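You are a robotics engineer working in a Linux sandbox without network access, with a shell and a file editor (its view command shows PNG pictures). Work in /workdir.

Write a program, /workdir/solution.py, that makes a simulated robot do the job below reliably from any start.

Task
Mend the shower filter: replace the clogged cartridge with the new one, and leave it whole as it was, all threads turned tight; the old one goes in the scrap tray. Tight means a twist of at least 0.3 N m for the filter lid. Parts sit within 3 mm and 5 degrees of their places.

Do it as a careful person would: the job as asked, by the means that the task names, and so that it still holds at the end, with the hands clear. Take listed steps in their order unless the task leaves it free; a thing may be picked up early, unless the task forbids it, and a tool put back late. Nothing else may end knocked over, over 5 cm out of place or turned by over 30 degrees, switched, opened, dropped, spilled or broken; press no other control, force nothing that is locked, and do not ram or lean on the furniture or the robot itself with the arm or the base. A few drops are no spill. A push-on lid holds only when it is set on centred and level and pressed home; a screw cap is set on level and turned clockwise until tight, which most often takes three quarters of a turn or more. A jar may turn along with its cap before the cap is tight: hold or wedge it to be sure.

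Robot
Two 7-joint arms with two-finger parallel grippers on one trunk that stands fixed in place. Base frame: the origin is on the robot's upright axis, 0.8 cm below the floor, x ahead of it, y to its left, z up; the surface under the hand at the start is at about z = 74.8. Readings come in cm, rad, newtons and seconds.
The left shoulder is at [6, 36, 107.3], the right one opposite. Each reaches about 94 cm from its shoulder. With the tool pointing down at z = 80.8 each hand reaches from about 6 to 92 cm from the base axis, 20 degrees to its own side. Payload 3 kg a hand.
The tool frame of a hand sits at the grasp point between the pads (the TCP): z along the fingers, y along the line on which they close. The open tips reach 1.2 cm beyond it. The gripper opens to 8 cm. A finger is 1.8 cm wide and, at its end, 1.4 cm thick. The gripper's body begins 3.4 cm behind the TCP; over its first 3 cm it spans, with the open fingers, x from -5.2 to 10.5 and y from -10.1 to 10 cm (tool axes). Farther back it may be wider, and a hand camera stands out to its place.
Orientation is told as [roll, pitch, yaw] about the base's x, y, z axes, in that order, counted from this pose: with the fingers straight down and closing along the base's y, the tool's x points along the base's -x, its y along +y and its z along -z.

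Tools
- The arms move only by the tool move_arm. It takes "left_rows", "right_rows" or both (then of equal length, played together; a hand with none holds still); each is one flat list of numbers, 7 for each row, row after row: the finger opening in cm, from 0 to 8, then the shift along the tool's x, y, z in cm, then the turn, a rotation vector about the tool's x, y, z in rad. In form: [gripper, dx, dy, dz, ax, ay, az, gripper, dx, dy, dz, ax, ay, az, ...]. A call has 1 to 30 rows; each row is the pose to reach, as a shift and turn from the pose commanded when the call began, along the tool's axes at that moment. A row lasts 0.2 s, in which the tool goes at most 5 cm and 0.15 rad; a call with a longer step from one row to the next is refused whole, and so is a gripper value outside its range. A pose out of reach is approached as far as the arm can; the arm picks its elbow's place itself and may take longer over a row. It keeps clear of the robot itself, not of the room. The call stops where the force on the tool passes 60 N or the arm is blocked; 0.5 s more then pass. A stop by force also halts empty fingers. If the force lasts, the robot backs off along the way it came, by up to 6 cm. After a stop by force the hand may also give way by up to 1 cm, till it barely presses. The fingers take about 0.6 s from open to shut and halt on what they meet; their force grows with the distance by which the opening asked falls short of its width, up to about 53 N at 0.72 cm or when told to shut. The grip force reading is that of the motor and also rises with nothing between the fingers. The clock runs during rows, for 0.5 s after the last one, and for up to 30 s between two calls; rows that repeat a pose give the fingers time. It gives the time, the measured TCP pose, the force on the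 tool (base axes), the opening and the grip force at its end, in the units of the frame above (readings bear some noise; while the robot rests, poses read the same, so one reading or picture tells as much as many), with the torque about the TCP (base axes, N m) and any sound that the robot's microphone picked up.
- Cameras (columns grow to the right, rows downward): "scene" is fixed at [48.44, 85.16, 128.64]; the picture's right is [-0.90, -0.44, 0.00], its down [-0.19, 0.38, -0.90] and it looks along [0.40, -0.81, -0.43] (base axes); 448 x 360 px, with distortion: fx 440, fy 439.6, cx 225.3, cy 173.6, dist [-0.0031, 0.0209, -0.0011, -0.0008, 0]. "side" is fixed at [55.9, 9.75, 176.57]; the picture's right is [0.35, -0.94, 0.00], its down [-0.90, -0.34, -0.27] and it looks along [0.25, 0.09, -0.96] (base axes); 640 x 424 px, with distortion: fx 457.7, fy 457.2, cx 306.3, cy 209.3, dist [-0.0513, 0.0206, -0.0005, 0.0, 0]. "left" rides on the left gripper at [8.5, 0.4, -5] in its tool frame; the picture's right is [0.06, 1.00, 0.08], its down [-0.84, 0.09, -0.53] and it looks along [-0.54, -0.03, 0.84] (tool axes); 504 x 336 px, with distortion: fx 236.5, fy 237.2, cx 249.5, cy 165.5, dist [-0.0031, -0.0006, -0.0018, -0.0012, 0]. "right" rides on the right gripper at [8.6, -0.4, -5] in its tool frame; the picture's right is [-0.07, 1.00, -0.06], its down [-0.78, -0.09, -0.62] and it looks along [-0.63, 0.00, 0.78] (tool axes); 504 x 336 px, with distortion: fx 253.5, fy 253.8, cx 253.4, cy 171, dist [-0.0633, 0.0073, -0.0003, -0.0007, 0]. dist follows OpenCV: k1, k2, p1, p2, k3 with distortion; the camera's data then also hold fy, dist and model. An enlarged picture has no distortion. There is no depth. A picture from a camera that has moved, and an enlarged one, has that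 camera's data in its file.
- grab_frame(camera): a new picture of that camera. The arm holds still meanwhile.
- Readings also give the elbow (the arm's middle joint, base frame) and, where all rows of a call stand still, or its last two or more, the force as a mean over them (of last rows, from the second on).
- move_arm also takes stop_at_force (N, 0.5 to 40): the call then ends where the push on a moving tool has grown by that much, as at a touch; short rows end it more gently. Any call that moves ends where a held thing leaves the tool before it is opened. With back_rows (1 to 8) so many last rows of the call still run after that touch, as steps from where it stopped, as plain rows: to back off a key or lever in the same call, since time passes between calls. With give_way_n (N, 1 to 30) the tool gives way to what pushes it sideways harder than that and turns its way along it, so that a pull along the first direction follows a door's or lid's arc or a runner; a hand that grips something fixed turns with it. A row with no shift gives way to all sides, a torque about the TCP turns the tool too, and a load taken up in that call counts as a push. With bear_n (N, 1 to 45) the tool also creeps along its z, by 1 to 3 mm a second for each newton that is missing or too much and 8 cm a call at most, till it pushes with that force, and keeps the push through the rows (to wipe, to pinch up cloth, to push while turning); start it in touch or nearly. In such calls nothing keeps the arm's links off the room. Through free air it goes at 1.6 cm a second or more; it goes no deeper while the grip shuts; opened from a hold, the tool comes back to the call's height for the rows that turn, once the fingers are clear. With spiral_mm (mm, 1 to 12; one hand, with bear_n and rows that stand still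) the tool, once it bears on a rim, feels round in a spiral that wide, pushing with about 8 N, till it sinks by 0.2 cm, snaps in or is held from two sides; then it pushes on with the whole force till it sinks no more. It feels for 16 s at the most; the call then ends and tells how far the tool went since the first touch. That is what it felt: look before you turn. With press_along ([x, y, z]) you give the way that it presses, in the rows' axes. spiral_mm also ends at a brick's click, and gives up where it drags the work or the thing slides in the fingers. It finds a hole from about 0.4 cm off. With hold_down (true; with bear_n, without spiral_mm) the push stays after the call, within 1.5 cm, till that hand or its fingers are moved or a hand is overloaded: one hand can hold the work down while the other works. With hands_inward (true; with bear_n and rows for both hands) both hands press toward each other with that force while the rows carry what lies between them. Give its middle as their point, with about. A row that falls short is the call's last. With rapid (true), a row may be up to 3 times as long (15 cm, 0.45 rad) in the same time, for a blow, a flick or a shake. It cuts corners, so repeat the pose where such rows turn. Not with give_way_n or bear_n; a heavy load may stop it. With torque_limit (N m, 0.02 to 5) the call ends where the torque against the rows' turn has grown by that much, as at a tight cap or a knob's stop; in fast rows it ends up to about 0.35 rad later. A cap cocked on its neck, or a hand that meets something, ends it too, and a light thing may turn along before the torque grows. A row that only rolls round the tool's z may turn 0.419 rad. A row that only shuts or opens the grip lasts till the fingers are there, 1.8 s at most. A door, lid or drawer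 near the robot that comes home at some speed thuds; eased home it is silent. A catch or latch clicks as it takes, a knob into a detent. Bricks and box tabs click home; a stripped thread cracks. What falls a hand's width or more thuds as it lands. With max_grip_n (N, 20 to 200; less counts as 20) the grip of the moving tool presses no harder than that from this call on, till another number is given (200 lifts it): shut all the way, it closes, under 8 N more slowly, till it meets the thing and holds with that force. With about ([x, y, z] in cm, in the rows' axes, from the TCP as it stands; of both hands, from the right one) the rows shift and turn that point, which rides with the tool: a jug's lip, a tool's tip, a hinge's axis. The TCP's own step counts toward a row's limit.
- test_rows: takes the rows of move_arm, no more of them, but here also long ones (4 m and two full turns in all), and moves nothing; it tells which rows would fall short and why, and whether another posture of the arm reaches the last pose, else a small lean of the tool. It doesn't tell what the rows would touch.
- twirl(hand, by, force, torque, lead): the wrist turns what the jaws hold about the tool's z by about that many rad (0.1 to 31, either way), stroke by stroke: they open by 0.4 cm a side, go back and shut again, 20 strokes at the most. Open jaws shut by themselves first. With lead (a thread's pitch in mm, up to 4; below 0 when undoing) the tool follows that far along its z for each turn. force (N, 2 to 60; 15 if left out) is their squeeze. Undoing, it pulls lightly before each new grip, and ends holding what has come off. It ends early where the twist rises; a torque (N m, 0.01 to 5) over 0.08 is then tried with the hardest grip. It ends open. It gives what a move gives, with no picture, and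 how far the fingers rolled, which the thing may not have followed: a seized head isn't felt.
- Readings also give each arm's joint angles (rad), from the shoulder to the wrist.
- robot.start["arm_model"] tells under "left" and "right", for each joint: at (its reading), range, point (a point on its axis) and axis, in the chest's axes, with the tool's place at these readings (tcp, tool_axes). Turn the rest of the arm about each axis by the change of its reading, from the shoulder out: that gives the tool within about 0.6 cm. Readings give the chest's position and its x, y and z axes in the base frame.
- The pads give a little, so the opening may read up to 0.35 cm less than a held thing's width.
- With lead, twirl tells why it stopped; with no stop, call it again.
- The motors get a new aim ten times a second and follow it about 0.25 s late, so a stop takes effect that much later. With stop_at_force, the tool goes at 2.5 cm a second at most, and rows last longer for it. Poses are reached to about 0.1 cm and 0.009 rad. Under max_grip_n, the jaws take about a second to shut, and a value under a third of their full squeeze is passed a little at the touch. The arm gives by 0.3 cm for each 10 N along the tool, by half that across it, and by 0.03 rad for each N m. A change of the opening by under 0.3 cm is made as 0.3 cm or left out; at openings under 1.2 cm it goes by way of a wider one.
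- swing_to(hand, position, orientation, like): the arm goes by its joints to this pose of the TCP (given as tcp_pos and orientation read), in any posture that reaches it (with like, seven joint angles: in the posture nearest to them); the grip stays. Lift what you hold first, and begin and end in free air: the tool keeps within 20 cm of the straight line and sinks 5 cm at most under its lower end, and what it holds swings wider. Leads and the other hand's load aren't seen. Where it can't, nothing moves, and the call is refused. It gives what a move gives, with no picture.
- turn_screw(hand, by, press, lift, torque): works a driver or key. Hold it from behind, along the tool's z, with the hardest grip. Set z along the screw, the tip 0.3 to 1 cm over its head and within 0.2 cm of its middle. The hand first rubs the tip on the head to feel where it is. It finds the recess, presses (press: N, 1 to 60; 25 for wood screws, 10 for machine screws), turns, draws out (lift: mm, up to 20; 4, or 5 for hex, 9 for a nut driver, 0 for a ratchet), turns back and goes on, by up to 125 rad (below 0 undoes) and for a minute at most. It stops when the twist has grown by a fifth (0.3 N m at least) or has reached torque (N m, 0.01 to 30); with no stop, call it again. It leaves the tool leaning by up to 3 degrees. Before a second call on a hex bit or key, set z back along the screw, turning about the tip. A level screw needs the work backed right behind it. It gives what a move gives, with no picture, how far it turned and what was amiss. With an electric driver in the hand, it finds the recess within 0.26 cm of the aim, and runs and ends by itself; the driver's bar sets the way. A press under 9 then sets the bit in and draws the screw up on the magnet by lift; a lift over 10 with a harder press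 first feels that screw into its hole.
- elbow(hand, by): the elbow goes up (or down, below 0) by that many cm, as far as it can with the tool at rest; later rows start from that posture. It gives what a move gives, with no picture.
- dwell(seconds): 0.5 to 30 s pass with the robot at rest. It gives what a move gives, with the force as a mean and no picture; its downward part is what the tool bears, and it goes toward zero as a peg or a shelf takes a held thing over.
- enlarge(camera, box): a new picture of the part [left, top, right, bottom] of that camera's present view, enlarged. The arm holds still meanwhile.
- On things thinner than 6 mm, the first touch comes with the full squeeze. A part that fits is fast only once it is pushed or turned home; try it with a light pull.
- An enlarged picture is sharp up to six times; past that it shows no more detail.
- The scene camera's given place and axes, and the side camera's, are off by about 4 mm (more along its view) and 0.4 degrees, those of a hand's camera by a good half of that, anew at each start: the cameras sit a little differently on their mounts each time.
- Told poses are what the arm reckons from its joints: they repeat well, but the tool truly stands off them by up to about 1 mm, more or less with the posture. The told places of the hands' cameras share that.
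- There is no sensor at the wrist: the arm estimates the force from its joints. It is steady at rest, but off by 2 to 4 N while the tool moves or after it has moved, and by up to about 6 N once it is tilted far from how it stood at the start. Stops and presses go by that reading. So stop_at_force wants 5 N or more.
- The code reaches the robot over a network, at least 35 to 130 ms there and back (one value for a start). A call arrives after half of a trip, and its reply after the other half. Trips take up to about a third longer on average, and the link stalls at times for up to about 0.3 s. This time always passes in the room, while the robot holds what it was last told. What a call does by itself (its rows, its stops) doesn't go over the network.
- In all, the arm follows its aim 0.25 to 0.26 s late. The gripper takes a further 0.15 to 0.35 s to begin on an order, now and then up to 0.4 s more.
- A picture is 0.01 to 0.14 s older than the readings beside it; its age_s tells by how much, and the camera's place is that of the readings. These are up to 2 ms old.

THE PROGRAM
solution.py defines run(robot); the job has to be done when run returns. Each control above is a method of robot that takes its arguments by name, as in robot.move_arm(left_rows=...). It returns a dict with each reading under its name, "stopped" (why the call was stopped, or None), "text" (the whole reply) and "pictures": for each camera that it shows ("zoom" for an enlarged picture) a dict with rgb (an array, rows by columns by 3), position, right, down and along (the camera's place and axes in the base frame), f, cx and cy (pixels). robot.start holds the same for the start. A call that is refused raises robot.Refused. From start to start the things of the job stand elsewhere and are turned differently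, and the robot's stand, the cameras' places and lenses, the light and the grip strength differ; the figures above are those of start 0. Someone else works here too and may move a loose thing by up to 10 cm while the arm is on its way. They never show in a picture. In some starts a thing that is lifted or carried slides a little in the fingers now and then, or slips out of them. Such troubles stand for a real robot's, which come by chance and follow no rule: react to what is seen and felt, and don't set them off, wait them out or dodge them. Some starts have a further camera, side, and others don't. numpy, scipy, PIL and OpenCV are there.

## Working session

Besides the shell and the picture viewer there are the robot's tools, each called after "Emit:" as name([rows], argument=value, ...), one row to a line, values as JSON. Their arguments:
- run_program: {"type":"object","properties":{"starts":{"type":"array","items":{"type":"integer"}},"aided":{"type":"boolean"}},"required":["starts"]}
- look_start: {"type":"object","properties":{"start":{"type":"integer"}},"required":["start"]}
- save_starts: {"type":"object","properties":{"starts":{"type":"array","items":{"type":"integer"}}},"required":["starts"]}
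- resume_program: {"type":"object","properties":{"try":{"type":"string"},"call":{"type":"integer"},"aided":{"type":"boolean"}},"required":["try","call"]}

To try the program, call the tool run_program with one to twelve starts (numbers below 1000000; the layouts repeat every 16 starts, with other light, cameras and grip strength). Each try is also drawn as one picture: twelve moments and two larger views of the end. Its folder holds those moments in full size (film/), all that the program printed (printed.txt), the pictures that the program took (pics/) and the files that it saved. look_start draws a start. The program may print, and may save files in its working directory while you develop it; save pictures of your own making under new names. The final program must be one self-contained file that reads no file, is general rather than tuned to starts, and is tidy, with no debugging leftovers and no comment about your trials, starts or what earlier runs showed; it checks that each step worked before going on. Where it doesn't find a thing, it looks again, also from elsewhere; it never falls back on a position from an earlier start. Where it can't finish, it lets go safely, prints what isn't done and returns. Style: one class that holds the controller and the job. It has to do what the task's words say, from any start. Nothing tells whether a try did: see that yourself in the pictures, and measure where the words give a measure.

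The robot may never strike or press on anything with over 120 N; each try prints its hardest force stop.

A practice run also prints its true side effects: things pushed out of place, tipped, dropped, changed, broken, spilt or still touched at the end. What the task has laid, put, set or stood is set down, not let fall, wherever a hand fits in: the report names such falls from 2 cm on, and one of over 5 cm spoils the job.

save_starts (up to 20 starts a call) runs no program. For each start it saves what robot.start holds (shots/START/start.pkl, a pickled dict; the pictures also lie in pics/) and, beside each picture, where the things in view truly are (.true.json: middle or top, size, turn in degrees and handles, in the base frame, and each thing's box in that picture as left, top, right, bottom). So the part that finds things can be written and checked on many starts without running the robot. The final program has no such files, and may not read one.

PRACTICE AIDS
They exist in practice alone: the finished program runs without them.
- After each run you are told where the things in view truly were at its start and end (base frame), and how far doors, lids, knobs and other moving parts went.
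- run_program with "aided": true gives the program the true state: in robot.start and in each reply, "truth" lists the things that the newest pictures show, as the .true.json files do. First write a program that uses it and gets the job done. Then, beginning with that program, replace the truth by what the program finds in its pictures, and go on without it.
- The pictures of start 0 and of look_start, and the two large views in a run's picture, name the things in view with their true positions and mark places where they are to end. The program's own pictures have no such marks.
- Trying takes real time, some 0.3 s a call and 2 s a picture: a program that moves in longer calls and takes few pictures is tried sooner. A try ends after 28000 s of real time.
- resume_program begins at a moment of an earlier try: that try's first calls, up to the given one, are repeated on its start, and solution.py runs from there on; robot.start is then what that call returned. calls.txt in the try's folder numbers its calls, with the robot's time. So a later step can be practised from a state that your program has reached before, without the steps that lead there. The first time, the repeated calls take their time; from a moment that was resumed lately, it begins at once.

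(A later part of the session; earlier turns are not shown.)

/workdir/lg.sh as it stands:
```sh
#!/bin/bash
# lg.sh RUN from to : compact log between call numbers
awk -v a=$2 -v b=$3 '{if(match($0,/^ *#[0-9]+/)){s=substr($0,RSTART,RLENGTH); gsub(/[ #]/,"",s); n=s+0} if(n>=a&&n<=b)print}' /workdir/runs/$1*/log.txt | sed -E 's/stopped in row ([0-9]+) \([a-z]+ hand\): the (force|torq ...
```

```bash
cd /workdir && ./lg.sh 021_start3 116 168 135 | grep -v "pic\|^>"; echo ....; ./lg.sh 021_start3 204 214 135| grep -v "pic\|^>"; echo ...; ./lg.sh 021_start3 228 280 135| grep -v "pic\|^>"
```

```text
#116 t249.5 r n11 [64.6 -20.06 76.98] [-0.002 -0.002 -2.815] F [2.7 1.9 -1.2] tw 0.07 o 5.32 STOP3 force
#117 t251.1 r n3 [64.6 -20.06 76.98] [-0.002 -0.002 -2.813] F [2.9 1.9 -1.3] tw 0.06 o 8.02 
= oracle lid [64.50 -20.00 74.30 UP 0.87 0.00] truth@118 [64.5 -20.0] foot 74.3 tilt 0 yaw -117.0
#119 t252.6 r n4 [64.54 -20.07 82.95] [0.0 0.0 -2.824] F [0.4 -0.1 -0.5] tw -0.01 o 8.02 
#120 t257.9 r n24 [63.06 -26.19 101.47] [-0.003 0.0 1.485] F [-0.4 -1.9 -3.1] tw -0.03 o 8.02 
#121 t261.9 r n17 [62.04 -31.05 105.3] [-0.004 0.002 0.003] F [0.5 -0.5 -1.9] tw -0.01 o 8.02 
#122 t267.3 l n24 [64.42 15.89 99.35] [-0.002 1.021 1.031] F [0.1 -0.4 0.0] tw 0.10 o 7.98 
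#123 t271.3 l n17 [65.78 7.99 79.89] [-0.234 1.55 1.337] F [-0.6 -1.7 1.2] tw 0.02 o 7.98 
= oracle clogged [65.70 0.00 74.30 UP 0.87 -0.05] truth@124 [65.7 0.0] foot 74.3 tilt 0 yaw -49.0 | part@124 foot 75.0 yaw -49.0
#125 t272.3 l n1 [65.71 5.53 79.75] [0.201 1.546 1.775] F [0.6 -1.2 0.1] tw 0.06 o 7.98 
#126 t275.1 l n11 [65.69 0.49 79.87] [-0.157 1.546 1.415] F [0.4 0.3 1.2] tw -0.00 o 7.98 
#127 t276.6 l n3 [65.67 0.49 79.93] [-0.257 1.553 1.316] F [0.5 -0.2 3.4] tw 0.04 o 5.09 
#128 t282.0 r n24 [65.43 -5.04 97.05] [-0.003 -0.552 1.445] F [0.6 -1.4 0.3] tw 0.05 o 8.02 
#129 t283.6 r n5 [65.54 -2.76 87.17] [0.004 -0.598 1.571] F [2.0 -1.7 -1.2] tw 0.15 o 8.02 
#130 t286.2 r n10 [65.75 -0.1 83.04] [0.003 -0.606 1.569] F [2.8 -0.3 -2.2] tw 0.16 o 8.02 
#131 t288.2 r n3 [65.73 -0.09 83.06] [0.003 -0.606 1.569] F [2.9 -0.1 -2.2] tw 0.11 o 3.91 
#132 t290.9 r n11 [65.72 -0.06 87.09] [0.003 -0.606 1.569] F [3.1 -1.4 -4.3] tw 0.12 o 3.91 
= oracle old [65.80 0.00 79.10 UP 0.87 0.00] truth@133 [65.8 0.0] foot 79.1 tilt 0 yaw -49.0
= oracle old [65.80 0.00 79.10 UP 0.87 0.00] truth@133 [65.8 0.0] foot 79.1 tilt 0 yaw -49.0
#134 t294.7 r n15 [68.68 -7.02 84.25] [0.004 -0.599 1.569] F [2.2 -1.3 -1.9] tw 0.15 o 3.91 
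#135 t296.4 l n3 [65.68 0.51 79.88] [-0.225 1.548 1.347] F [1.5 -1.0 0.9] tw 0.16 o 7.98 
#136 t298.2 l n6 [65.63 8.03 80.85] [0.134 1.553 1.703] F [-1.0 -2.6 0.2] tw 0.09 o 7.98 
#137 t303.6 l n24 [63.62 21.12 101.39] [0.003 0.67 0.676] F [0.3 -0.8 -1.0] tw 0.05 o 7.98 
#138 t307.4 l n16 [61.96 30.97 105.29] [0.005 -0.003 -0.003] F [0.6 -1.2 -1.0] tw 0.04 o 7.98 
#139 t311.9 r n20 [84.11 -2.37 87.69] [-0.005 -0.608 0.974] F [0.4 -1.1 -1.7] tw 0.03 o 3.91 
= oracle old [84.10 -2.30 79.70 UP 0.87 0.00] truth@140 [84.1 -2.3] foot 79.7 tilt 0 yaw -83.0
= oracle old [84.10 -2.30 79.70 UP 0.87 0.00] truth@140 [84.1 -2.3] foot 79.7 tilt 0 yaw -83.0
#141 t313.0 r n2 [84.25 -2.48 87.71] [-0.006 -0.607 0.976] F [-0.2 0.4 -3.0] tw -0.07 o 3.91 
#142 t316.9 r n20 [84.24 -2.41 83.89] [0.004 -0.607 0.968] F [0.5 -1.1 0.2] tw -0.04 o 3.91 STOP16 force
#143 t318.4 r n11 [84.25 -2.41 83.88] [0.004 -0.609 0.969] F [-0.3 -0.5 0.8] tw -0.08 o 3.91 STOP5 force
#144 t320.0 r n3 [84.22 -2.4 83.83] [0.004 -0.607 0.969] F [0.0 1.2 -1.1] tw -0.10 o 8.02 
= oracle old [84.30 -2.30 75.90 UP 0.87 0.00] truth@145 [84.3 -2.3] foot 75.9 tilt 0 yaw -83.0
#146 t321.4 r n4 [84.19 -2.42 89.79] [0.004 -0.605 0.969] F [2.1 -0.4 -2.1] tw 0.04 o 8.02 
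#147 t325.6 r n18 [74.88 -6.37 96.26] [-0.002 -0.002 0.403] F [-0.5 0.4 -0.4] tw -0.03 o 8.02 
= red_box [84.54 -2.18]
= oracle old [84.30 -2.30 75.90 UP 0.87 0.00] truth@148 [84.3 -2.3] foot 75.9 tilt 0 yaw -83.0
#149 t328.8 r n12 [62.01 -31.07 105.25] [0.003 0.0 0.002] F [1.0 0.0 -1.2] tw 0.01 o 8.02 
#150 t330.9 l n8 [77.54 32.2 88.58] [0.004 -0.003 -0.056] F [0.2 0.9 -0.6] tw 0.05 o 7.98 
= oracle new [77.50 32.20 75.50 UP 0.87 0.00] truth@151 [77.5 32.2] foot 75.5 tilt 0 yaw -42.0
#152 t331.8 l n1 [77.47 32.23 86.87] [-0.005 0.007 -0.047] F [0.0 0.5 1.2] tw 0.12 o 7.98 
#153 t334.2 l n9 [77.46 32.13 82.49] [0.003 -0.002 -0.056] F [-0.4 -0.2 1.2] tw 0.04 o 7.98 
= oracle new [77.50 32.20 75.50 UP 0.87 0.00] truth@154 [77.5 32.2] foot 75.5 tilt 0 yaw -42.0
#155 t336.1 l n3 [77.46 32.14 82.5] [0.003 -0.004 -0.056] F [-0.4 -0.2 1.2] tw 0.05 o 3.95 
#156 t337.1 l n2 [77.46 32.15 83.17] [0.003 -0.002 -0.056] F [-0.1 -0.2 -1.5] tw 0.01 o 3.95 
= oracle new [77.50 32.20 76.20 UP 0.87 0.00] truth@157 [77.5 32.2] foot 76.2 tilt 0 yaw -42.0
= oracle new [77.50 32.20 76.20 UP 0.87 0.00] truth@157 [77.5 32.2] foot 76.2 tilt 0 yaw -42.0
#158 t342.9 l n24 [69.7 11.02 83.16] [0.003 -0.004 -0.058] F [0.1 0.9 -2.8] tw 0.03 o 3.95 
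#159 t346.5 l n15 [65.65 0.03 89.43] [-0.005 -0.003 -0.056] F [0.9 0.1 0.1] tw -0.01 o 3.95 
= oracle new [65.70 0.00 82.40 UP 0.87 0.00] truth@160 [65.7 0.0] foot 82.4 tilt 0 yaw -42.0
= oracle new [65.70 0.00 82.40 UP 0.87 0.00] truth@160 [65.7 0.0] foot 82.4 tilt 0 yaw -42.0
= oracle flank [65.80 0.00 74.30 UP 0.87 0.00] truth@160 [65.8 0.0] foot 74.3 tilt 0 yaw -48.0
#161 t347.4 l n1 [65.74 -0.02 89.41] [0.004 -0.005 -0.056] F [0.1 0.2 -0.1] tw -0.01 o 3.95 
#162 t349.1 l n20 [65.74 -0.01 87.98] [0.004 -0.005 -0.056] F [-0.2 -0.9 1.3] tw -0.04 o 3.95 STOP6 force
#163 t351.0 l n24 [65.79 -0.06 87.39] [0.004 -0.005 -0.056] F [0.4 -0.5 0.4] tw -0.06 o 3.95 STOP7 force
#164 t352.5 l n24 [65.82 -0.07 87.37] [0.004 -0.005 -0.056] F [0.0 -0.1 1.7] tw -0.04 o 3.95 STOP4 force
#165 t353.7 l n3 [65.75 -0.06 88.15] [0.004 -0.003 -0.056] F [0.7 -0.2 -4.2] tw 0.01 o 3.95 
#166 t354.4 l n1 [65.96 0.04 88.18] [-0.005 -0.003 -0.056] F [0.1 -0.7 -3.4] tw -0.01 o 3.95 
#167 t356.0 l n17 [66.05 -0.01 87.29] [-0.005 -0.003 -0.056] F [1.0 -0.7 -2.8] tw -0.09 o 3.95 STOP5 force
#168 t357.5 l n24 [65.99 -0.03 87.21] [-0.005 -0.003 -0.056] F [1.0 -0.6 -2.1] tw -0.07 o 3.95 STOP4 force
....
#204 t400.5 l n24 [65.21 0.2 86.83] [0.0 -0.009 -0.054] F [0.1 0.3 -3.0] tw 0.03 o 3.95 STOP4 force
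#205 t401.7 l n3 [65.21 0.2 87.7] [0.002 -0.009 -0.054] F [-0.4 0.1 -5.3] tw 0.01 o 3.95 
PRINT Setback: the new does not go on the housing.
#206 t402.9 l n3 [65.21 0.19 87.74] [0.0 -0.009 -0.054] F [-0.3 0.0 -5.3] tw 0.01 o 3.95 
= oracle new [65.20 0.20 80.70 UP 0.87 0.00] truth@207 [65.2 0.2] foot 80.7 tilt 0 yaw -41.0
= oracle new [65.20 0.20 80.70 UP 0.87 0.00] truth@207 [65.2 0.2] foot 80.7 tilt 0 yaw -41.0
#208 t406.2 l n13 [59.95 5.89 83.77] [-0.005 -0.017 -0.056] F [2.1 -3.0 6.2] tw 0.04 o 3.95 
= oracle new [60.00 5.90 76.80 UP 0.87 0.00] truth@209 [60.0 5.9] foot 76.8 tilt 1 yaw -41.0
= oracle new [60.00 5.90 76.80 UP 0.87 0.00] truth@209 [60.0 5.9] foot 76.8 tilt 1 yaw -41.0
#210 t407.3 l n2 [59.76 6.03 83.19] [0.0 -0.016 -0.054] F [2.1 -1.8 6.1] tw 0.05 o 3.95 
#211 t408.7 l n14 [59.69 6.13 82.72] [0.002 -0.007 -0.054] F [0.3 -0.5 -1.5] tw 0.04 o 3.95 STOP4 force
#212 t409.9 l n18 [59.55 6.16 82.71] [0.002 -0.007 -0.054] F [0.9 -0.4 -2.6] tw 0.01 o 3.95 STOP3 force
= oracle new [59.60 6.20 75.70 UP 0.87 0.00] truth@213 [59.6 6.2] foot 75.7 tilt 0 yaw -41.0
= oracle new [59.60 6.20 75.70 UP 0.87 0.00] truth@213 [59.6 6.2] foot 75.7 tilt 0 yaw -41.0
PRINT While setting down: something is in the way under the new.
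#214 t411.3 l n3 [59.56 6.16 82.72] [0.002 -0.007 -0.054] F [0.9 -0.4 -3.0] tw -0.01 o 3.95 
...
= oracle lid [64.50 -20.00 74.30 UP 0.87 0.00] truth@228 [64.5 -20.0] foot 74.3 tilt 0 yaw -117.0
#229 t443.1 r n7 [62.05 -31.14 105.3] [0.007 0.005 -0.002] F [-0.1 -0.7 -2.9] tw -0.05 o 8.02 
#230 t445.1 l n7 [59.48 14.37 96.26] [0.003 -0.002 -0.384] F [0.0 0.5 -0.7] tw 0.03 o 7.94 
= oracle lid [64.50 -20.00 74.30 UP 0.87 0.00] truth@231 [64.5 -20.0] foot 74.3 tilt 0 yaw -117.0
#232 t447.1 l n7 [59.47 4.67 96.28] [-0.002 0.002 -0.531] F [-0.2 0.6 -0.4] tw -0.01 o 7.94 
= oracle lid [64.50 -20.00 74.30 UP 0.87 0.00] truth@233 [64.5 -20.0] foot 74.3 tilt 0 yaw -117.0
#234 t450.2 l n12 [62.04 31.04 105.32] [0.002 -0.002 -0.004] F [0.7 -1.5 -0.9] tw 0.05 o 7.94 
#235 t452.2 r n7 [58.01 -42.04 105.3] [0.0 -0.002 -0.298] F [2.1 -0.5 -2.6] tw 0.06 o 8.02 
#236 t454.2 l n7 [57.96 42.06 105.27] [-0.009 0.003 0.303] F [0.8 -1.6 0.6] tw 0.02 o 7.94 
#239 t458.8 l n7 [61.99 30.95 105.26] [0.004 0.005 0.0] F [-0.4 0.0 -0.3] tw 0.07 o 7.94 
#240 t461.8 r n12 [61.57 -20.8 96.23] [-0.001 0.0 0.271] F [0.1 0.4 -3.3] tw 0.02 o 8.02 
= oracle lid [64.50 -20.00 74.30 UP 0.87 0.00] truth@241 [64.5 -20.0] foot 74.3 tilt 0 yaw -117.0
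= find lid
= stock loaded {'loaded': '[59.60 6.10 74.30 UP 0.87 0.76]' 'lid': '[64.50 -20.00 74.30 0.00 0.00 1.00 0.87 0.00]'} [84.22 -2.37] {'new
#242 t463.9 r n7 [61.87 -31.04 105.33] [0.004 -0.002 -0.007] F [2.5 -1.0 -1.2] tw -0.01 o 8.02 
#243 t467.2 l n14 [59.62 6.13 88.04] [0.004 0.0 -0.509] F [0.2 0.1 0.7] tw 0.07 o 7.94 
= oracle loaded [59.60 6.10 74.30 UP 0.87 0.76] truth@244 [59.6 6.1] foot 74.3 tilt 0 yaw -50.0 | part@244 foot 75.7 yaw -41.0
#245 t469.3 l n3 [59.62 6.15 88.01] [0.004 0.0 -0.509] F [0.4 0.2 0.4] tw 0.04 o 0.0 
#246 t470.1 l n1 [59.62 6.15 88.01] [0.004 0.0 -0.509] F [0.4 0.1 0.4] tw 0.04 o 0.0 
#247 t472.9 l n15 [59.58 6.1 85.4] [-0.005 -0.002 -0.509] F [-0.1 0.3 -0.2] tw -0.06 o 0.0 STOP11 force
#248 t474.3 l n9 [59.64 6.1 85.25] [-0.005 -0.002 -0.509] F [-0.2 0.6 0.5] tw -0.03 o 0.0 STOP4 force
#249 t475.5 l n3 [59.6 6.05 84.89] [-0.004 -0.005 -0.512] F [-0.9 1.4 8.2] tw -0.03 o 0.0 
#250 t476.7 l n3 [59.59 6.04 84.75] [-0.004 -0.005 -0.512] F [-4.6 1.9 20.2] tw -0.02 o 0.0 
#251 t477.9 l n3 [59.58 6.01 84.74] [-0.002 -0.007 -0.511] F [-10.8 4.4 37.1] tw -0.04 o 0.0 
#252 t478.8 l n2 [59.59 6.01 84.74] [-0.002 -0.007 -0.511] F [-12.8 4.0 44.2] tw -0.04 o 0.0 
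#253 t479.6 l n1 [59.59 6.01 84.74] [-0.002 -0.009 -0.511] F [-13.4 2.4 46.1] tw -0.06 o 0.0 
#254 t482.8 l n13 [59.55 6.36 87.43] [-0.005 -0.004 -0.51] F [0.1 1.1 -1.2] tw -0.01 o 0.0 
#255 t484.6 l n3 [59.6 6.39 87.44] [-0.005 -0.002 -0.51] F [0.1 -0.3 -0.2] tw -0.02 o 8.02 
#256 t487.9 l n14 [61.95 30.97 105.4] [0.0 -0.003 -0.002] F [0.4 -0.5 -0.4] tw -0.02 o 8.02 
#257 t493.3 r n24 [63.58 -23.78 99.4] [0.002 0.0 2.283] F [2.5 0.1 -1.8] tw 0.10 o 8.02 
#258 t497.1 r n16 [64.49 -19.98 83.01] [-0.004 0.0 -2.823] F [1.3 1.0 -2.1] tw -0.01 o 8.02 
= oracle lid [64.50 -20.00 74.30 UP 0.87 0.00] truth@259 [64.5 -20.0] foot 74.3 tilt 0 yaw -117.0
#260 t498.0 r n1 [64.59 -19.99 81.51] [0.005 -0.003 -2.813] F [1.2 -0.7 -1.3] tw -0.01 o 8.02 
#261 t500.6 r n10 [64.5 -20.02 77.0] [-0.003 0.0 -2.82] F [2.0 0.2 -2.3] tw 0.01 o 8.02 
= oracle lid [64.50 -20.00 74.30 UP 0.87 0.00] truth@262 [64.5 -20.0] foot 74.3 tilt 0 yaw -117.0
#263 t502.4 r n3 [64.52 -20.04 76.99] [-0.001 0.007 -2.82] F [-0.3 -0.9 -2.9] tw -0.03 o 5.32 
#264 t503.6 r n3 [64.53 -20.03 78.85] [-0.001 0.007 -2.82] F [0.2 -1.0 -2.4] tw -0.06 o 5.32 
= oracle lid [64.50 -20.00 76.20 UP 0.87 0.00] truth@265 [64.5 -20.0] foot 76.2 tilt 0 yaw -117.0
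= oracle lid [64.50 -20.00 76.20 UP 0.87 0.00] truth@265 [64.5 -20.0] foot 76.2 tilt 0 yaw -117.0
#266 t509.1 r n24 [61.08 -1.68 87.76] [0.0 0.007 -2.82] F [2.4 0.3 -2.5] tw -0.08 o 5.32 
#267 t511.3 r n8 [59.58 6.03 87.65] [0.0 0.005 -2.82] F [1.4 -1.2 -1.8] tw 0.03 o 5.32 
= oracle lid [59.50 6.10 85.00 UP 0.87 0.00] truth@268 [59.5 6.1] foot 85.0 tilt 0 yaw -117.0
= oracle lid [59.50 6.10 85.00 UP 0.87 0.00] truth@268 [59.5 6.1] foot 85.0 tilt 0 yaw -117.0
= oracle flank [59.70 6.20 74.30 UP 0.87 0.00] truth@268 [59.7 6.2] foot 74.3 tilt 0 yaw -50.0
#269 t512.1 r n1 [59.8 6.18 87.75] [0.0 0.007 -2.821] F [2.0 1.1 -0.6] tw -0.01 o 5.32 
#270 t515.3 r n14 [59.79 6.18 83.87] [0.005 0.007 -2.82] F [1.3 0.4 -1.9] tw 0.01 o 5.32 STOP13 force
#271 t516.8 r n8 [59.81 6.17 83.88] [0.002 0.005 -2.822] F [1.4 -0.6 -3.2] tw 0.03 o 5.32 STOP4 force
#272 t517.9 r n3 [59.8 6.16 84.79] [0.002 0.003 -2.822] F [1.7 -1.1 -2.2] tw -0.01 o 5.32 
#273 t518.7 r n1 [60.01 6.12 84.75] [-0.007 0.007 -2.813] F [1.4 0.7 -1.9] tw -0.03 o 5.32 
#274 t520.1 r n6 [60.07 6.12 84.16] [-0.002 0.003 -2.822] F [1.3 0.4 -0.3] tw 0.02 o 5.32 STOP4 force
#275 t521.5 r n9 [60.08 6.14 84.15] [-0.002 0.003 -2.822] F [0.4 -0.1 -1.6] tw 0.04 o 5.32 STOP4 force
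#276 t522.6 r n3 [60.04 6.09 85.0] [-0.002 0.003 -2.822] F [-0.4 0.7 -1.9] tw -0.08 o 5.32 
#277 t523.4 r n1 [59.57 6.34 85.07] [-0.002 0.005 -2.82] F [3.1 0.1 -1.8] tw -0.02 o 5.32 
#278 t525.2 r n7 [59.64 6.41 84.14] [0.002 0.007 -2.822] F [1.8 0.2 -0.7] tw -0.06 o 5.32 STOP5 force
#279 t526.4 r n9 [59.58 6.36 83.91] [0.001 0.005 -2.814] F [2.5 -0.5 -1.2] tw 0.02 o 5.32 STOP3 force
#280 t527.8 r n8 [59.62 6.36 83.9] [0.001 0.005 -2.814] F [2.6 -1.0 -1.3] tw -0.02 o 5.32 STOP4 force
```

```bash
cd /workdir && wc -l src/*.py && cat src/a_head.py src/b_vision.py
```

```text
   97 src/a_head.py
  132 src/b_vision.py
  132 src/c_finding.py
  140 src/d_motion.py
  231 src/e_handling.py
  182 src/f_twohands.py
  138 src/g_job.py
 1052 total
"""Mends a shower filter: lid off, old cartridge into the tray, new one in, lid on tight.

Lengths are in cm, angles in rad. A thing's pose is [foot (3), axis (3), size, lift], where lift
tells how far a lid or cartridge on the housing stands above its seat. A tool's pose is
[TCP (3), yaw, bank, lean]; with a lean above zero the fingers point along the yaw.
"""
from itertools import product
from types import SimpleNamespace

import cv2
import numpy as np
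from scipy.linalg import null_space
from scipy.spatial.transform import Rotation

UP = np.array([0.0, 0.0, 1.0])
QUARTER = np.pi / 2

# The robot.
SIDE = {'right': -1, 'left': 1}
SHOULDER = np.array([6.0, 36.0, 107.3])
WRIST, REACH = 21.5, 77.0  # from the TCP back to the wrist, and from there to the shoulder
ROLL = 2.4  # how far the wrist rolls either way from the middle of its range
OPEN, TIP = 8.0, 1.2
HAND_OUTLINE = np.array([
    *product([-0.9, 0.9], [-4.7, 4.7], [TIP]),  # fingertips
    *product([0], [-6, 6], [-1.5]),  # knuckles
    *product([-2.4, 0, 2.4], np.linspace(-10, 10, 9), [-3.4, -8]),  # palm
    *product([-5.2], [-3, 0, 3], [-4.6, -8]),  # back of the hand
    *product([6.6, 10.6], [-2.2, 2.2], [-3.4, -6.6]),  # camera
    *product([-4.5, 4.5], [-4, 0, 4], [-12, -16, -20, -24])])  # wrist
REST = (62, 31, 0)  # x, y and yaw of the left hand; the right one mirrors it
VANTAGES = [(59, 17, 0), (58, 42, 0.3), (70, 16, -0.4), (48, 24, 0.5)]

# The room. Heights count from the table, whose own height is felt.
TABLE = 74.8
BOARD, TRAY_FLOOR, TRAY_RIM, TRAY_RADIUS = 1.2, 1.6, 4.4, 8.0
TRAVEL_HEIGHT, SURVEY_HEIGHT = 22.0, 31.0
SEARCH_X, SEARCH_Y = (45, 97), (-66, 72)

# The filter at size 1. The housing goes by four names, after what it carries.
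STATES = ['filter', 'clogged', 'housing', 'loaded', 'filter']
CARRIES = {'filter': 'lid', 'clogged': 'old', 'loaded': 'new'}
SEAT = {'lid': 6.9, 'old': 0.85, 'new': 0.85}
RIM, BODY_WIDTH, LEAD = 8.1, 5.75, 0.048
BLUE, BROWN, PLAIN = range(3)

# A shape has walls (radius, from, to, tint), rings (radius, height, the side from which the far
# half shows) and faces (radius, height, tint).
LID = ([(3.03, 0, 4.2, BLUE), (0.52, 4.9, 5.8, None)],
       [(3.03, 0, -1), (3.0, 4.2, 1), (0.5, 5.8, 1)], [(1.9, 4.45, BLUE)])
BODY = ([(2.9, 0.2, 6.9, PLAIN)], [(2.8, 0.05, -1)], [])
NECK = ([(2.6, 7.0, RIM, PLAIN)], [(2.9, 6.9, 0), (2.58, RIM, 0), (2.36, RIM, 0)], [])
MOUTH = ([(2.6, 7.0, RIM, PLAIN)], [(2.9, 6.9, 0), (2.58, RIM, 1), (2.36, RIM, 1)], [])
OLD_HEAD, NEW_HEAD = (([(2.25, 8.85, 9.4, cap), (2.17, 7.3, 8.85, pleats)],
                       [(2.25, 8.85, 0), (2.24, 9.42, 1), (0.6, 9.6, 1)], [(1.4, 9.6, cap)])
                      for cap, pleats in ((PLAIN, BROWN), (BLUE, PLAIN)))
OLD_FOOT, NEW_FOOT = (([(2.25, 0.2, 0.75, cap), (2.17, 0.75, 7.3, pleats)],
                       [(2.25, 0.75, 0), (2.24, 0.18, -1)], [])
                      for cap, pleats in ((PLAIN, BROWN), (BLUE, PLAIN)))
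KINDS = {name: SimpleNamespace(fixed=fixed, lifted=lifted, radius=radius, height=height, grip=grip, wall=wall)
         for name, fixed, lifted, radius, height, grip, wall in [
             ('lid', [LID], [], 3.03, 5.8, 3.1, 4.2),
             ('old', [OLD_FOOT, OLD_HEAD], [], 2.25, 9.6, 8.0, 9.4),
             ('new', [NEW_FOOT, NEW_HEAD], [], 2.25, 9.6, 8.0, 9.4),
             ('filter', [BODY], [LID], 3.03, 12.8, 10.1, 11.1),
             ('clogged', [BODY, NECK], [OLD_HEAD], 2.9, 10.45, 7.4, RIM),
             ('loaded', [BODY, NECK], [NEW_HEAD], 2.9, 10.45, 7.4, RIM),
             ('housing', [BODY, MOUTH], [], 2.9, RIM, 6.6, 6.9),
             ('flank', [BODY, NECK], [], 2.9, RIM, 6.6, 6.9)]}  # what shows of it under a load

# Matching scores, forces (N) and twists (N m).
LIKELY, SURE = 0.4, 0.5
TOUCH, PRESS = 7, 46
LOOSE, SNUG, TIGHT = 0.3, 0.5, 0.8
SWING = 0.45  # half a stroke of the twisting hand while the other one holds the housing
ATTEMPTS = 10


class FilterMender:
    """The controller and the job. A step that goes wrong raises RuntimeError and is tried again."""

    def __init__(self, robot):
        self.robot = robot
        self.reading = robot.start
        self.jaws = dict.fromkeys(SIDE, OPEN)
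        self.mounts = {}  # how far each hand's camera sits from its told place
        self.random = np.random.default_rng(0)
        self.samples = {kind: self.sample(kind) for kind in KINDS}
        self.table = TABLE
        self.size, self.size_doubt = 0.96, 0.04
        self.stage = 0  # index into STATES of what the housing was when this step began
        self.body = 'filter'  # what it is now
        self.things = {}  # poses of what is neither held nor in the tray
        self.load = None
        self.tray = self.home = self.bench = None
        self.held_strokes = 2

    # ---------------------------------------------------------------- matching shapes to pictures

    @staticmethod
    def sample(kind):
        """Outline points and tinted points as (radius, height, angle, side, sort, lifted).

        Angles of -1 and 1 are the limbs as the camera sees them, and 0 faces the camera.
        """
        edges, tints = [], []
        for shape in KINDS[kind].fixed + KINDS[kind].lifted:
            walls, rings, faces = shape
            lifted = shape in KINDS[kind].lifted
            base = SEAT[CARRIES[kind]] if lifted else 0
            for radius, low, high, tint in walls:
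                heights = np.linspace(low, high, int(np.ceil((high - low) * 1.5)) + 2)[1:-1] + base
                edges += product([radius], heights, [-1, 1], [0], [1], [lifted])
                if tint is not None:
                    heights = np.linspace(low, high, 5)[1:-1] + base
                    tints += product([radius], heights, [-0.55, 0, 0.55], [0], [tint], [lifted])
            for radius, height, side in rings:
                count = 19 if radius > 1 else 7
                edges += [(radius, height + base, a, 0, 0, lifted) for a in np.linspace(-1, 1, count)[1::2]]
                if side:
                    far = np.linspace(1, 3, count + 6)[1::2]
                    edges += [(radius, height + base, (a + 2) % 4 - 2, side, 0, lifted) for a in far]
            for radius, height, tint in faces:
                tints += [(radius, height + base, a, 1, tint, lifted) for a in np.arange(-2, 2, 0.5)]
        return np.array(edges, np.float32), np.array(tints, np.float32)

    def look(self, hand):
        """Takes a picture and works out its maps of edge directions and of tints."""
        picture = self.robot.grab_frame(camera=hand)['pictures'][hand]
        lens = np.array([[picture['f'], 0, picture['cx']],
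                         [0, picture.get('fy', picture['f']), picture['cy']], [0, 0, 1]])
        distortion = np.array(picture.get('dist', [0] * 5), float)
        rgb = cv2.undistort(np.asarray(picture['rgb']), lens, distortion).astype(np.float32)
        edges = []
        for blur in (2.2, 0.8):
            smooth = cv2.GaussianBlur(np.log(rgb + 25), (0, 0), blur)
            across, down = (cv2.Sobel(smooth, -1, *way) * blur / 8 for way in ((1, 0), (0, 1)))
            power = (across ** 2 + down ** 2).sum(2) + 1e-9
            doubled = np.dstack([(across ** 2 - down ** 2).sum(2), 2 * (across * down).sum(2)])
            edges.append(doubled / (power + 0.05 * np.sqrt(power))[..., None])
        smooth = cv2.GaussianBlur(rgb, (0, 0), 1.0)
        cool = (smooth[..., 2] - smooth[..., 0]) / (smooth[..., 2] + smooth[..., 0] + 10)
        light = smooth.mean(2) / np.median(smooth.mean(2))
        blue = np.clip((cool - 0.2) / 0.15, 0, 1)
        brown = np.clip((0.55 - light) / 0.15, 0, 1) * np.clip((-cool - 0.1) / 0.15, 0, 1)
        place = picture['position'] + self.axes(self.pose(hand)) @ self.mounts.get(hand, np.zeros(3))
        matrix = lens @ np.array([picture['right'], picture['down'], picture['along']])
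        return SimpleNamespace(rgb=smooth, edges=edges, tints=np.dstack([blue, brown, 1 - blue]),
                               place=place.astype(np.float32), matrix=matrix.astype(np.float32))

    @staticmethod
    def project(view, points, poses):
        """Pixels, outline directions and visibility of a shape's points, one row for each pose."""
        radius, height, angle, side, sort, lifted = points.T
        axis = poses[:, 3:6] / np.linalg.norm(poses[:, 3:6], axis=1, keepdims=True)
        sight = view.place - poses[:, :3]
        above = (sight * axis).sum(1, keepdims=True)
        front = sight - above * axis
        distance = np.linalg.norm(front, axis=1, keepdims=True) + 1e-6
        front /= distance
        radius = radius * poses[:, 6:7]
        height = (height + lifted * np.maximum(poses[:, 7:8], -0.3)) * poses[:, 6:7]
        limb = np.arccos(np.minimum(radius / distance, 1))
        turn = np.clip(angle, -1, 1) * limb + (angle - np.clip(angle, -1, 1)) * (np.pi - limb)
        cos, sin = np.cos(turn), np.sin(turn)
        foot, axis, front, flank = ((v @ view.matrix.T).T[:, :, None]
                                    for v in (-sight, axis, front, np.cross(axis, front)))
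        ray = foot + height * axis + radius * (cos * front + sin * flank)
        x, y = ray[:2] / np.maximum(ray[2], 0.5)
        tangent = np.where(sort > 0, axis, cos * flank - sin * front)
        return x, y, tangent[0] - x * tangent[2], tangent[1] - y * tangent[2], side * (above - height) >= 0

    def score(self, view, kind, poses, fine):
        """How well each pose agrees with the picture's edges and tints."""
        poses = np.atleast_2d(poses).astype(np.float32)
        outline, tinted = self.samples[kind]
        x, y, dx, dy, seen = self.project(view, outline, poses)
        edge = cv2.remap(view.edges[fine], x, y, cv2.INTER_LINEAR)
        along = (edge[..., 0] * (dy * dy - dx * dx) - 2 * edge[..., 1] * dx * dy) / (dx * dx + dy * dy + 1e-9)
        edge_score = (along * seen).sum(1) / seen.sum(1)
        x, y, _, _, seen = self.project(view, tinted, poses)
        wanted = tinted[:, 4].astype(int)
        tint = cv2.remap(view.tints, x, y, cv2.INTER_LINEAR)[:, np.arange(len(wanted)), wanted] * seen
        shares = [tint[:, wanted == one].sum(1) / seen[:, wanted == one].sum(1) for one in set(wanted)]
        return edge_score + 0.3 * np.prod(shares, axis=0)

    def fit(self, view, kind, pose, shifts, turns=(), lift=0.3):
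        """The best pose near the given one, and its score; shifts and turns tell how near."""
        freedoms = [np.r_[shift, np.zeros(5)] for shift in shifts]
        for turn in turns:
            sway = np.cross(turn, pose[3:6])
            freedoms.append(np.r_[-sway * KINDS[kind].grip * self.size, sway, 0, 0])
        freedoms += [np.eye(8)[6] * self.size_doubt, np.eye(8)[7] * lift * (kind in CARRIES)]
        freedoms = np.array([way for way in freedoms if way.any()])
        pose = np.r_[pose[:6], self.size, pose[7]]
        mean, spread = np.zeros(len(freedoms)), np.eye(len(freedoms))
        for turn in range(18):
            tries = self.random.multivariate_normal(mean, spread, 150 if turn > 1 else 1000)
            merit = self.score(view, kind, pose + tries @ freedoms, turn >= 5) - 0.002 * (tries ** 2).sum(1)
            best = tries[np.argsort(-merit)[:20]]
            spread = 0.2 * spread + 0.8 * (best - mean).T @ (best - mean) / len(best)
            mean = best.mean(0)
        pose = pose + mean @ freedoms
        pose[3:6] /= np.linalg.norm(pose[3:6])
        return pose, float(self.score(view, kind, pose, True)[0])

    def fit_resting(self, view, kind, pose, doubt):
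        """Fits a thing at rest: plumb, and on the table, unless the picture says otherwise."""
        shifts = np.diag([doubt, doubt, 0.4])
        free, free_score = self.fit(view, kind, pose, shifts, 0.08 * null_space([pose[3:6]]).T)
        if not self.upright(pose) and not self.upright(free):
            return free, free_score
        start = pose if self.upright(pose) else free
        plumb, score = self.fit(view, kind, np.r_[start[:3], UP, start[6:]], shifts)
        if free_score > score + 0.05:
            return free, free_score
        if self.mounts and abs(plumb[2] - self.table) < 0.5:
            plumb[2] = self.table
            return self.fit(view, kind, plumb, 0.15 * np.eye(3)[:2], lift=0.15)
        return plumb, score

    @staticmethod
    def upright(pose):
        return pose[5] > np.cos(0.12)

    def along(self, pose, height):
        """The point of a thing's axis at that height over its foot."""
        return pose[:3] + pose[3:6] * height * self.size
```

```bash
cd /workdir && cat src/c_finding.py src/d_motion.py
```

```text
    # ---------------------------------------------------------------- finding things

    def guesses(self, kind):
        """Batches of poses in which a thing may have come to rest."""
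        shape = KINDS[kind]
        spots = np.array(list(product(range(*SEARCH_X), range(*SEARCH_Y))), float)
        postures = [(UP, shape.height / 2)]
        for heading in np.arange(0, np.pi if kind in ('old', 'new') else 2 * np.pi, np.pi / 12):
            flat = np.array([np.cos(heading), np.sin(heading), 0])
            postures.append((flat, shape.radius))
            if kind == 'lid':
                postures.append((0.47 * flat - 0.88 * UP, 2.8))  # on its stub and shoulder
        for axis, height in postures:
            foot = (self.table + BOARD / 3) * UP + (height * UP - axis * shape.height / 2) * self.size
            yield np.pad(spots, ((0, 0), (0, 6))) + np.r_[foot, axis, self.size, 0]
        if kind in SEAT and self.body != 'filter':
            perch = self.along(self.things[self.body], KINDS[self.body].height - 1)
            scatter = self.random.normal(size=(len(spots), 8)) * [1, 1, 1, 0.25, 0.25, 0, 0, 0]
            poses = np.r_[perch, UP, self.size, 0] + scatter
            poses[:, 3:6] /= np.linalg.norm(poses[:, 3:6], axis=1, keepdims=True)
            yield poses

    def candidates(self, view, kind):
        """The likeliest poses of a thing in a picture, apart from where other things are."""
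        poses, scores = zip(*((batch, self.score(view, kind, batch, False)) for batch in self.guesses(kind)))
        poses, scores = np.vstack(poses), np.concatenate(scores)
        middles = poses[:, :3] + poses[:, 3:6] * KINDS[kind].height / 2 * self.size
        for other, pose in self.things.items():
            for height in np.linspace(2, KINDS[other].height - 2, 4):
                scores[np.linalg.norm(middles - self.along(pose, height), axis=1) < 3.5] = -1
        for _ in range(6):
            best = np.argmax(scores)
            yield self.fit_resting(view, kind, poses[best], 0.6)
            alike = poses[:, 3:6] @ poses[best, 3:6] > 0.7
            scores[alike & (np.linalg.norm(middles - middles[best], axis=1) < 2.5)] = -1

    def find(self, kinds, views):
        """Finds one thing that is of one of these kinds, and makes sure of it from close by."""
        seen = [found for view in views for kind in kinds for found in self.candidates(view, kind)]
        for pose, score in sorted(seen, key=lambda found: -found[1])[:3]:
            if score < LIKELY:
                break
            view = self.overlook(self.along(pose, KINDS[kinds[0]].height / 2))
            fits = {kind: self.fit_resting(view, kind, pose, 0.6) for kind in kinds}
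            kind = max(fits, key=lambda name: fits[name][1])
            if fits[kind][1] > SURE:
                self.things[kind] = fits[kind][0]
                return kind
        return None

    def find_tray(self, views):
        """Finds the red tray, and makes sure of it from close by."""
        for view in views:
            rough = self.red_box(view)
            close = None if rough is None else self.red_box(self.overlook(rough))
            if close is not None:
                self.tray = close
                return 'tray'
        return None

    def red_box(self, view):
        """The middle of a red patch of the tray's size that lies wholly in the picture."""
        cell = 0.25
        x, y = np.meshgrid(np.arange(*SEARCH_X, cell), np.arange(*SEARCH_Y, cell))
        level = np.full_like(x, self.table + (BOARD + TRAY_RIM) / 2)
        ray = ((np.dstack([x, y, level]) - view.place) @ view.matrix.T).astype(np.float32)
        plan = cv2.remap(view.rgb, ray[..., :2] / np.maximum(ray[..., 2:], 0.5), None, cv2.INTER_LINEAR)
        redness = (plan[..., 0] - plan[..., 1]) / (plan[..., 0] + plan[..., 1] + 10)
        seen = cv2.erode(plan.any(2).astype(np.uint8), np.ones((5, 5))) > 0
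        for excess in (0.15, 0.2, 0.11, 0.26):
            red = (redness > np.median(redness[seen]) + excess).astype(np.uint8)
            red = cv2.morphologyEx(red, cv2.MORPH_OPEN, np.ones((5, 5)))
            for patch in cv2.findContours(red, cv2.RETR_EXTERNAL, cv2.CHAIN_APPROX_NONE)[0]:
                middle, sides, _ = cv2.minAreaRect(patch)
                short, long = np.sort(sides) * cell
                whole = seen[patch[:, 0, 1], patch[:, 0, 0]].all()
                if whole and 7 < short < 15 and 11 < long < 19 and cv2.contourArea(patch) > 0.6 * np.prod(sides):
                    return np.array(middle) * cell + (SEARCH_X[0], SEARCH_Y[0])
        return None

    def take_stock(self):
        """Finds the housing, the loose parts and the tray, looking from elsewhere if need be."""
        surveys = []

        def seek(name, finder):
            for index, vantage in enumerate(VANTAGES):
                if index == len(surveys):
                    if index:
                        self.let_go()
                    for hand in SIDE:
                        self.rest(hand, vantage)
                    surveys.append([self.look(hand) for hand in SIDE])
                found = finder(surveys[index])
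                if found:
                    return found
            raise RuntimeError(f'the {name} is not to be seen')

        self.things = {}
        states = STATES[self.stage:self.stage + 2] if self.mounts else ['filter']
        self.body = seek('housing', lambda views: self.find(states, views))
        if self.body != 'filter':
            seek('lid', lambda views: self.find(['lid'], views))
        if self.stage <= 2 and self.body != 'loaded':
            seek('new cartridge', lambda views: self.find(['new'], views))
        if self.stage == 1 and self.body == 'housing':
            seek('old cartridge', lambda views: self.find(['old'], views))
        if self.stage <= 1:
            seek('tray', self.find_tray)

    def confirm(self, hand, kind, doubt=0.5):
        """Looks whether a thing is still about where it was, and notes its pose."""
        pose, score = self.fit_resting(self.look(hand), kind, self.things[kind], doubt)
        if score < SURE:
            raise RuntimeError(f'the {kind} is not where it was')
        self.things[kind] = pose
        return pose

    def calibrate(self):
        """Works out where each camera truly sits by seeing the filter from two sides."""
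        mounts = {}
        for hand in ('left', 'right'):
            equations, places = [], []
            for turn in (-1.2, 1.2):
                over = self.along(self.things['filter'], KINDS['filter'].height + 3.5)
                self.travel(hand, np.r_[over, self.mid_yaw(hand, over) - SIDE[hand] * turn, 0, 0])
                places.append(self.confirm(hand, 'filter')[:3] - self.table * UP)
                equations.append(np.c_[np.eye(3)[:, :2], -self.axes(self.pose(hand))])
            mounts[hand] = np.linalg.lstsq(np.vstack(equations), np.concatenate(places), rcond=None)[0][2:]
            if np.linalg.norm(mounts[hand]) > 1.3:
                raise RuntimeError('the views of the filter do not agree')
        self.mounts = mounts

    # ---------------------------------------------------------------- moving the arms

    @staticmethod
    def axes(tool):
        """The tool's x, y and z as columns."""
        return Rotation.from_euler('ZXY', tool[3:] * [1, 1, -1]).as_matrix() * [-1, 1, -1]

    @staticmethod
    def from_shoulder(hand, place):
        return place - (SHOULDER * [1, SIDE[hand], 1])[:len(place)]

    def bearing(self, hand, place):
        ahead, aside = self.from_shoulder(hand, place[:2])
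        return np.arctan2(aside, ahead)

    def mid_yaw(self, hand, place):
        """The yaw in the middle of the wrist's range."""
        return self.bearing(hand, place) - 0.8 * SIDE[hand]

    def unwrap(self, hand, place, yaw):
        middle = self.mid_yaw(hand, place)
        return middle + (yaw - middle + np.pi) % (2 * np.pi) - np.pi

    def yaws(self, hand, place, wish):
        """Yaws within the wrist's range, the nearest to the wish first."""
        middle = self.mid_yaw(hand, place)
        options = np.clip(wish + 0.3 * np.arange(-16, 17), middle - ROLL, middle + ROLL)
        return sorted(set(options), key=lambda yaw: abs(yaw - wish))

    def reaches(self, hand, tool):
        wrist = tool[:3] - WRIST * self.axes(tool)[:, 2]
        return np.linalg.norm(self.from_shoulder(hand, wrist)) < REACH

    def pose(self, hand):
        place = np.array(self.reading[hand + '_tcp_pos'], float)
        yaw, bank, pitch = Rotation.from_euler('xyz', self.reading[hand + '_orientation']).as_euler('ZXY')
        return np.r_[place, self.unwrap(hand, place, yaw), bank, -pitch]

    @staticmethod
    def raised(tool, by):
        return tool + by * np.eye(6)[2]

    def send(self, hand, rows, **options):
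        """Plays rows of shifts and turns with the jaws as they are; tells why the arm stopped."""
        rows = [float(value) for row in rows for value in (self.jaws[hand], *row)]
        self.reading = self.robot.move_arm(**{hand + '_rows': rows}, **options)
        if self.load and self.jaws[hand] == 0 and self.reading[hand + '_opening'] < self.load.width - 1.5:
            raise RuntimeError(f'the {self.load.kind} has slipped out')
        return self.reading['stopped']

    def follow(self, hand, stops, pace=4.0, turn=0.1, **options):
        """Goes through these tool poses, at most pace and turn a row; tells why it stopped short."""
        stops = list(stops)
        for _ in range(12):
            here = last = self.pose(hand)
            inverse, rows = self.axes(here).T, []
            while stops and len(rows) < 24:
                gap = stops[0] - last
                count = np.ceil(max(np.linalg.norm(gap[:3]) / pace, np.abs(gap[3:]).sum() / turn))
                last = stops.pop(0) if count <= 1 else last + gap / count
                rotation = Rotation.from_matrix(inverse @ self.axes(last))
                rows.append(np.r_[inverse @ (last - here)[:3], rotation.as_rotvec()])
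            stopped = self.send(hand, rows, **options)
            if stopped or not stops:
                return stopped
        return 'the arm does not follow'

    def move(self, hand, *stops, pace=4.0):
        """Goes through tool poses in free air."""
        stopped = self.follow(hand, stops, pace)
        miss = self.pose(hand) - stops[-1]
        if stopped or np.linalg.norm(miss[:3]) > 1.0:
            raise RuntimeError(f'the {hand} hand fell short: {stopped or "out of reach"}')

    def nudge(self, hand, rise=0.0, yaw=0.0):
        """A small step from the pose last asked for, so that any push on the work stays."""
        return self.follow(hand, [self.pose(hand) + [0, 0, rise, yaw, 0, 0]], 0.4, 0.02)

    def roll(self, hand, yaw, lead=0.0, turn=0.4):
        """Rolls an upright tool to that yaw, rising by lead for each radian anticlockwise."""
        by = yaw - self.pose(hand)[3]
        shares = np.linspace(0, 1, int(abs(by) / turn) + 2)[1:]
        if self.send(hand, np.outer(shares, [0, 0, -by * lead, 0, 0, -by])):
            raise RuntimeError(f'the {hand} hand could not turn: {self.reading["stopped"]}')

    def feel(self, hand, goal, pace=0.3):
        """Goes gently toward a pose; tells whether it met something. One stop alone may be noise."""
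        last = None
        for _ in range(8):
            if not self.follow(hand, [goal], pace, stop_at_force=TOUCH):
                return False
            here = self.pose(hand)[:3]
            if last is not None and np.linalg.norm(here - last) < 0.2:
                break
            last, pace = here, 0.2
        return True

    def travel(self, hand, goal):
        """Takes an empty hand to a pose over the top of everything, the other one making room."""
        other = 'left' if hand == 'right' else 'right'
        if self.jaws[other] == OPEN:
            self.rest(other)
        self.hop(hand, goal)

    def within_reach(self, hand, tool):
        """The same pose, drawn toward the shoulder if the arm would be stretched there."""
        back = np.r_[self.from_shoulder(hand, tool[:2]) / 200, 0, 0, 0, 0]
        return next(tool - k * back for k in range(200) if self.reaches(hand, tool - k * back))

    def hop(self, hand, goal):
        here = self.pose(hand)
        if np.linalg.norm((goal - here) * [1, 1, 1, 10, 10, 10]) > 0.6:
            high = [self.raised(end, max(self.table + TRAVEL_HEIGHT - end[2], 0)) for end in (here, goal)]
            self.move(hand, *(self.within_reach(hand, tool) for tool in np.linspace(*high, 6)), goal)

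    def rest(self, hand, vantage=REST):
        x, y, yaw = vantage
        self.hop(hand, np.array([x, y * SIDE[hand], self.table + SURVEY_HEIGHT, yaw * SIDE[hand], 0, 0]))

    def overlook(self, place):
        """A close view of a place from the nearer hand."""
        hand = 'left' if place[1] > 0 else 'right'
        way = self.from_shoulder(hand, place[:2])
        distance = np.linalg.norm(way)
        spot = place[:2] - way / distance * max(3, distance - REACH + 2)
        self.travel(hand, np.r_[spot, self.table + TRAVEL_HEIGHT, self.bearing(hand, spot), 0, 0])
        return self.look(hand)

    def set_jaws(self, hand, opening):
        self.jaws[hand] = opening
        self.send(hand, np.zeros((3, 6)))
        return self.reading[hand + '_opening']

    def grip(self, hand, width):
        """Shuts the jaws on something that is about so wide at size 1."""
        opening = self.set_jaws(hand, 0)
        if abs(opening - width * self.size) > 0.85:
            raise RuntimeError(f'the {hand} hand has no proper grip')
        return opening
```

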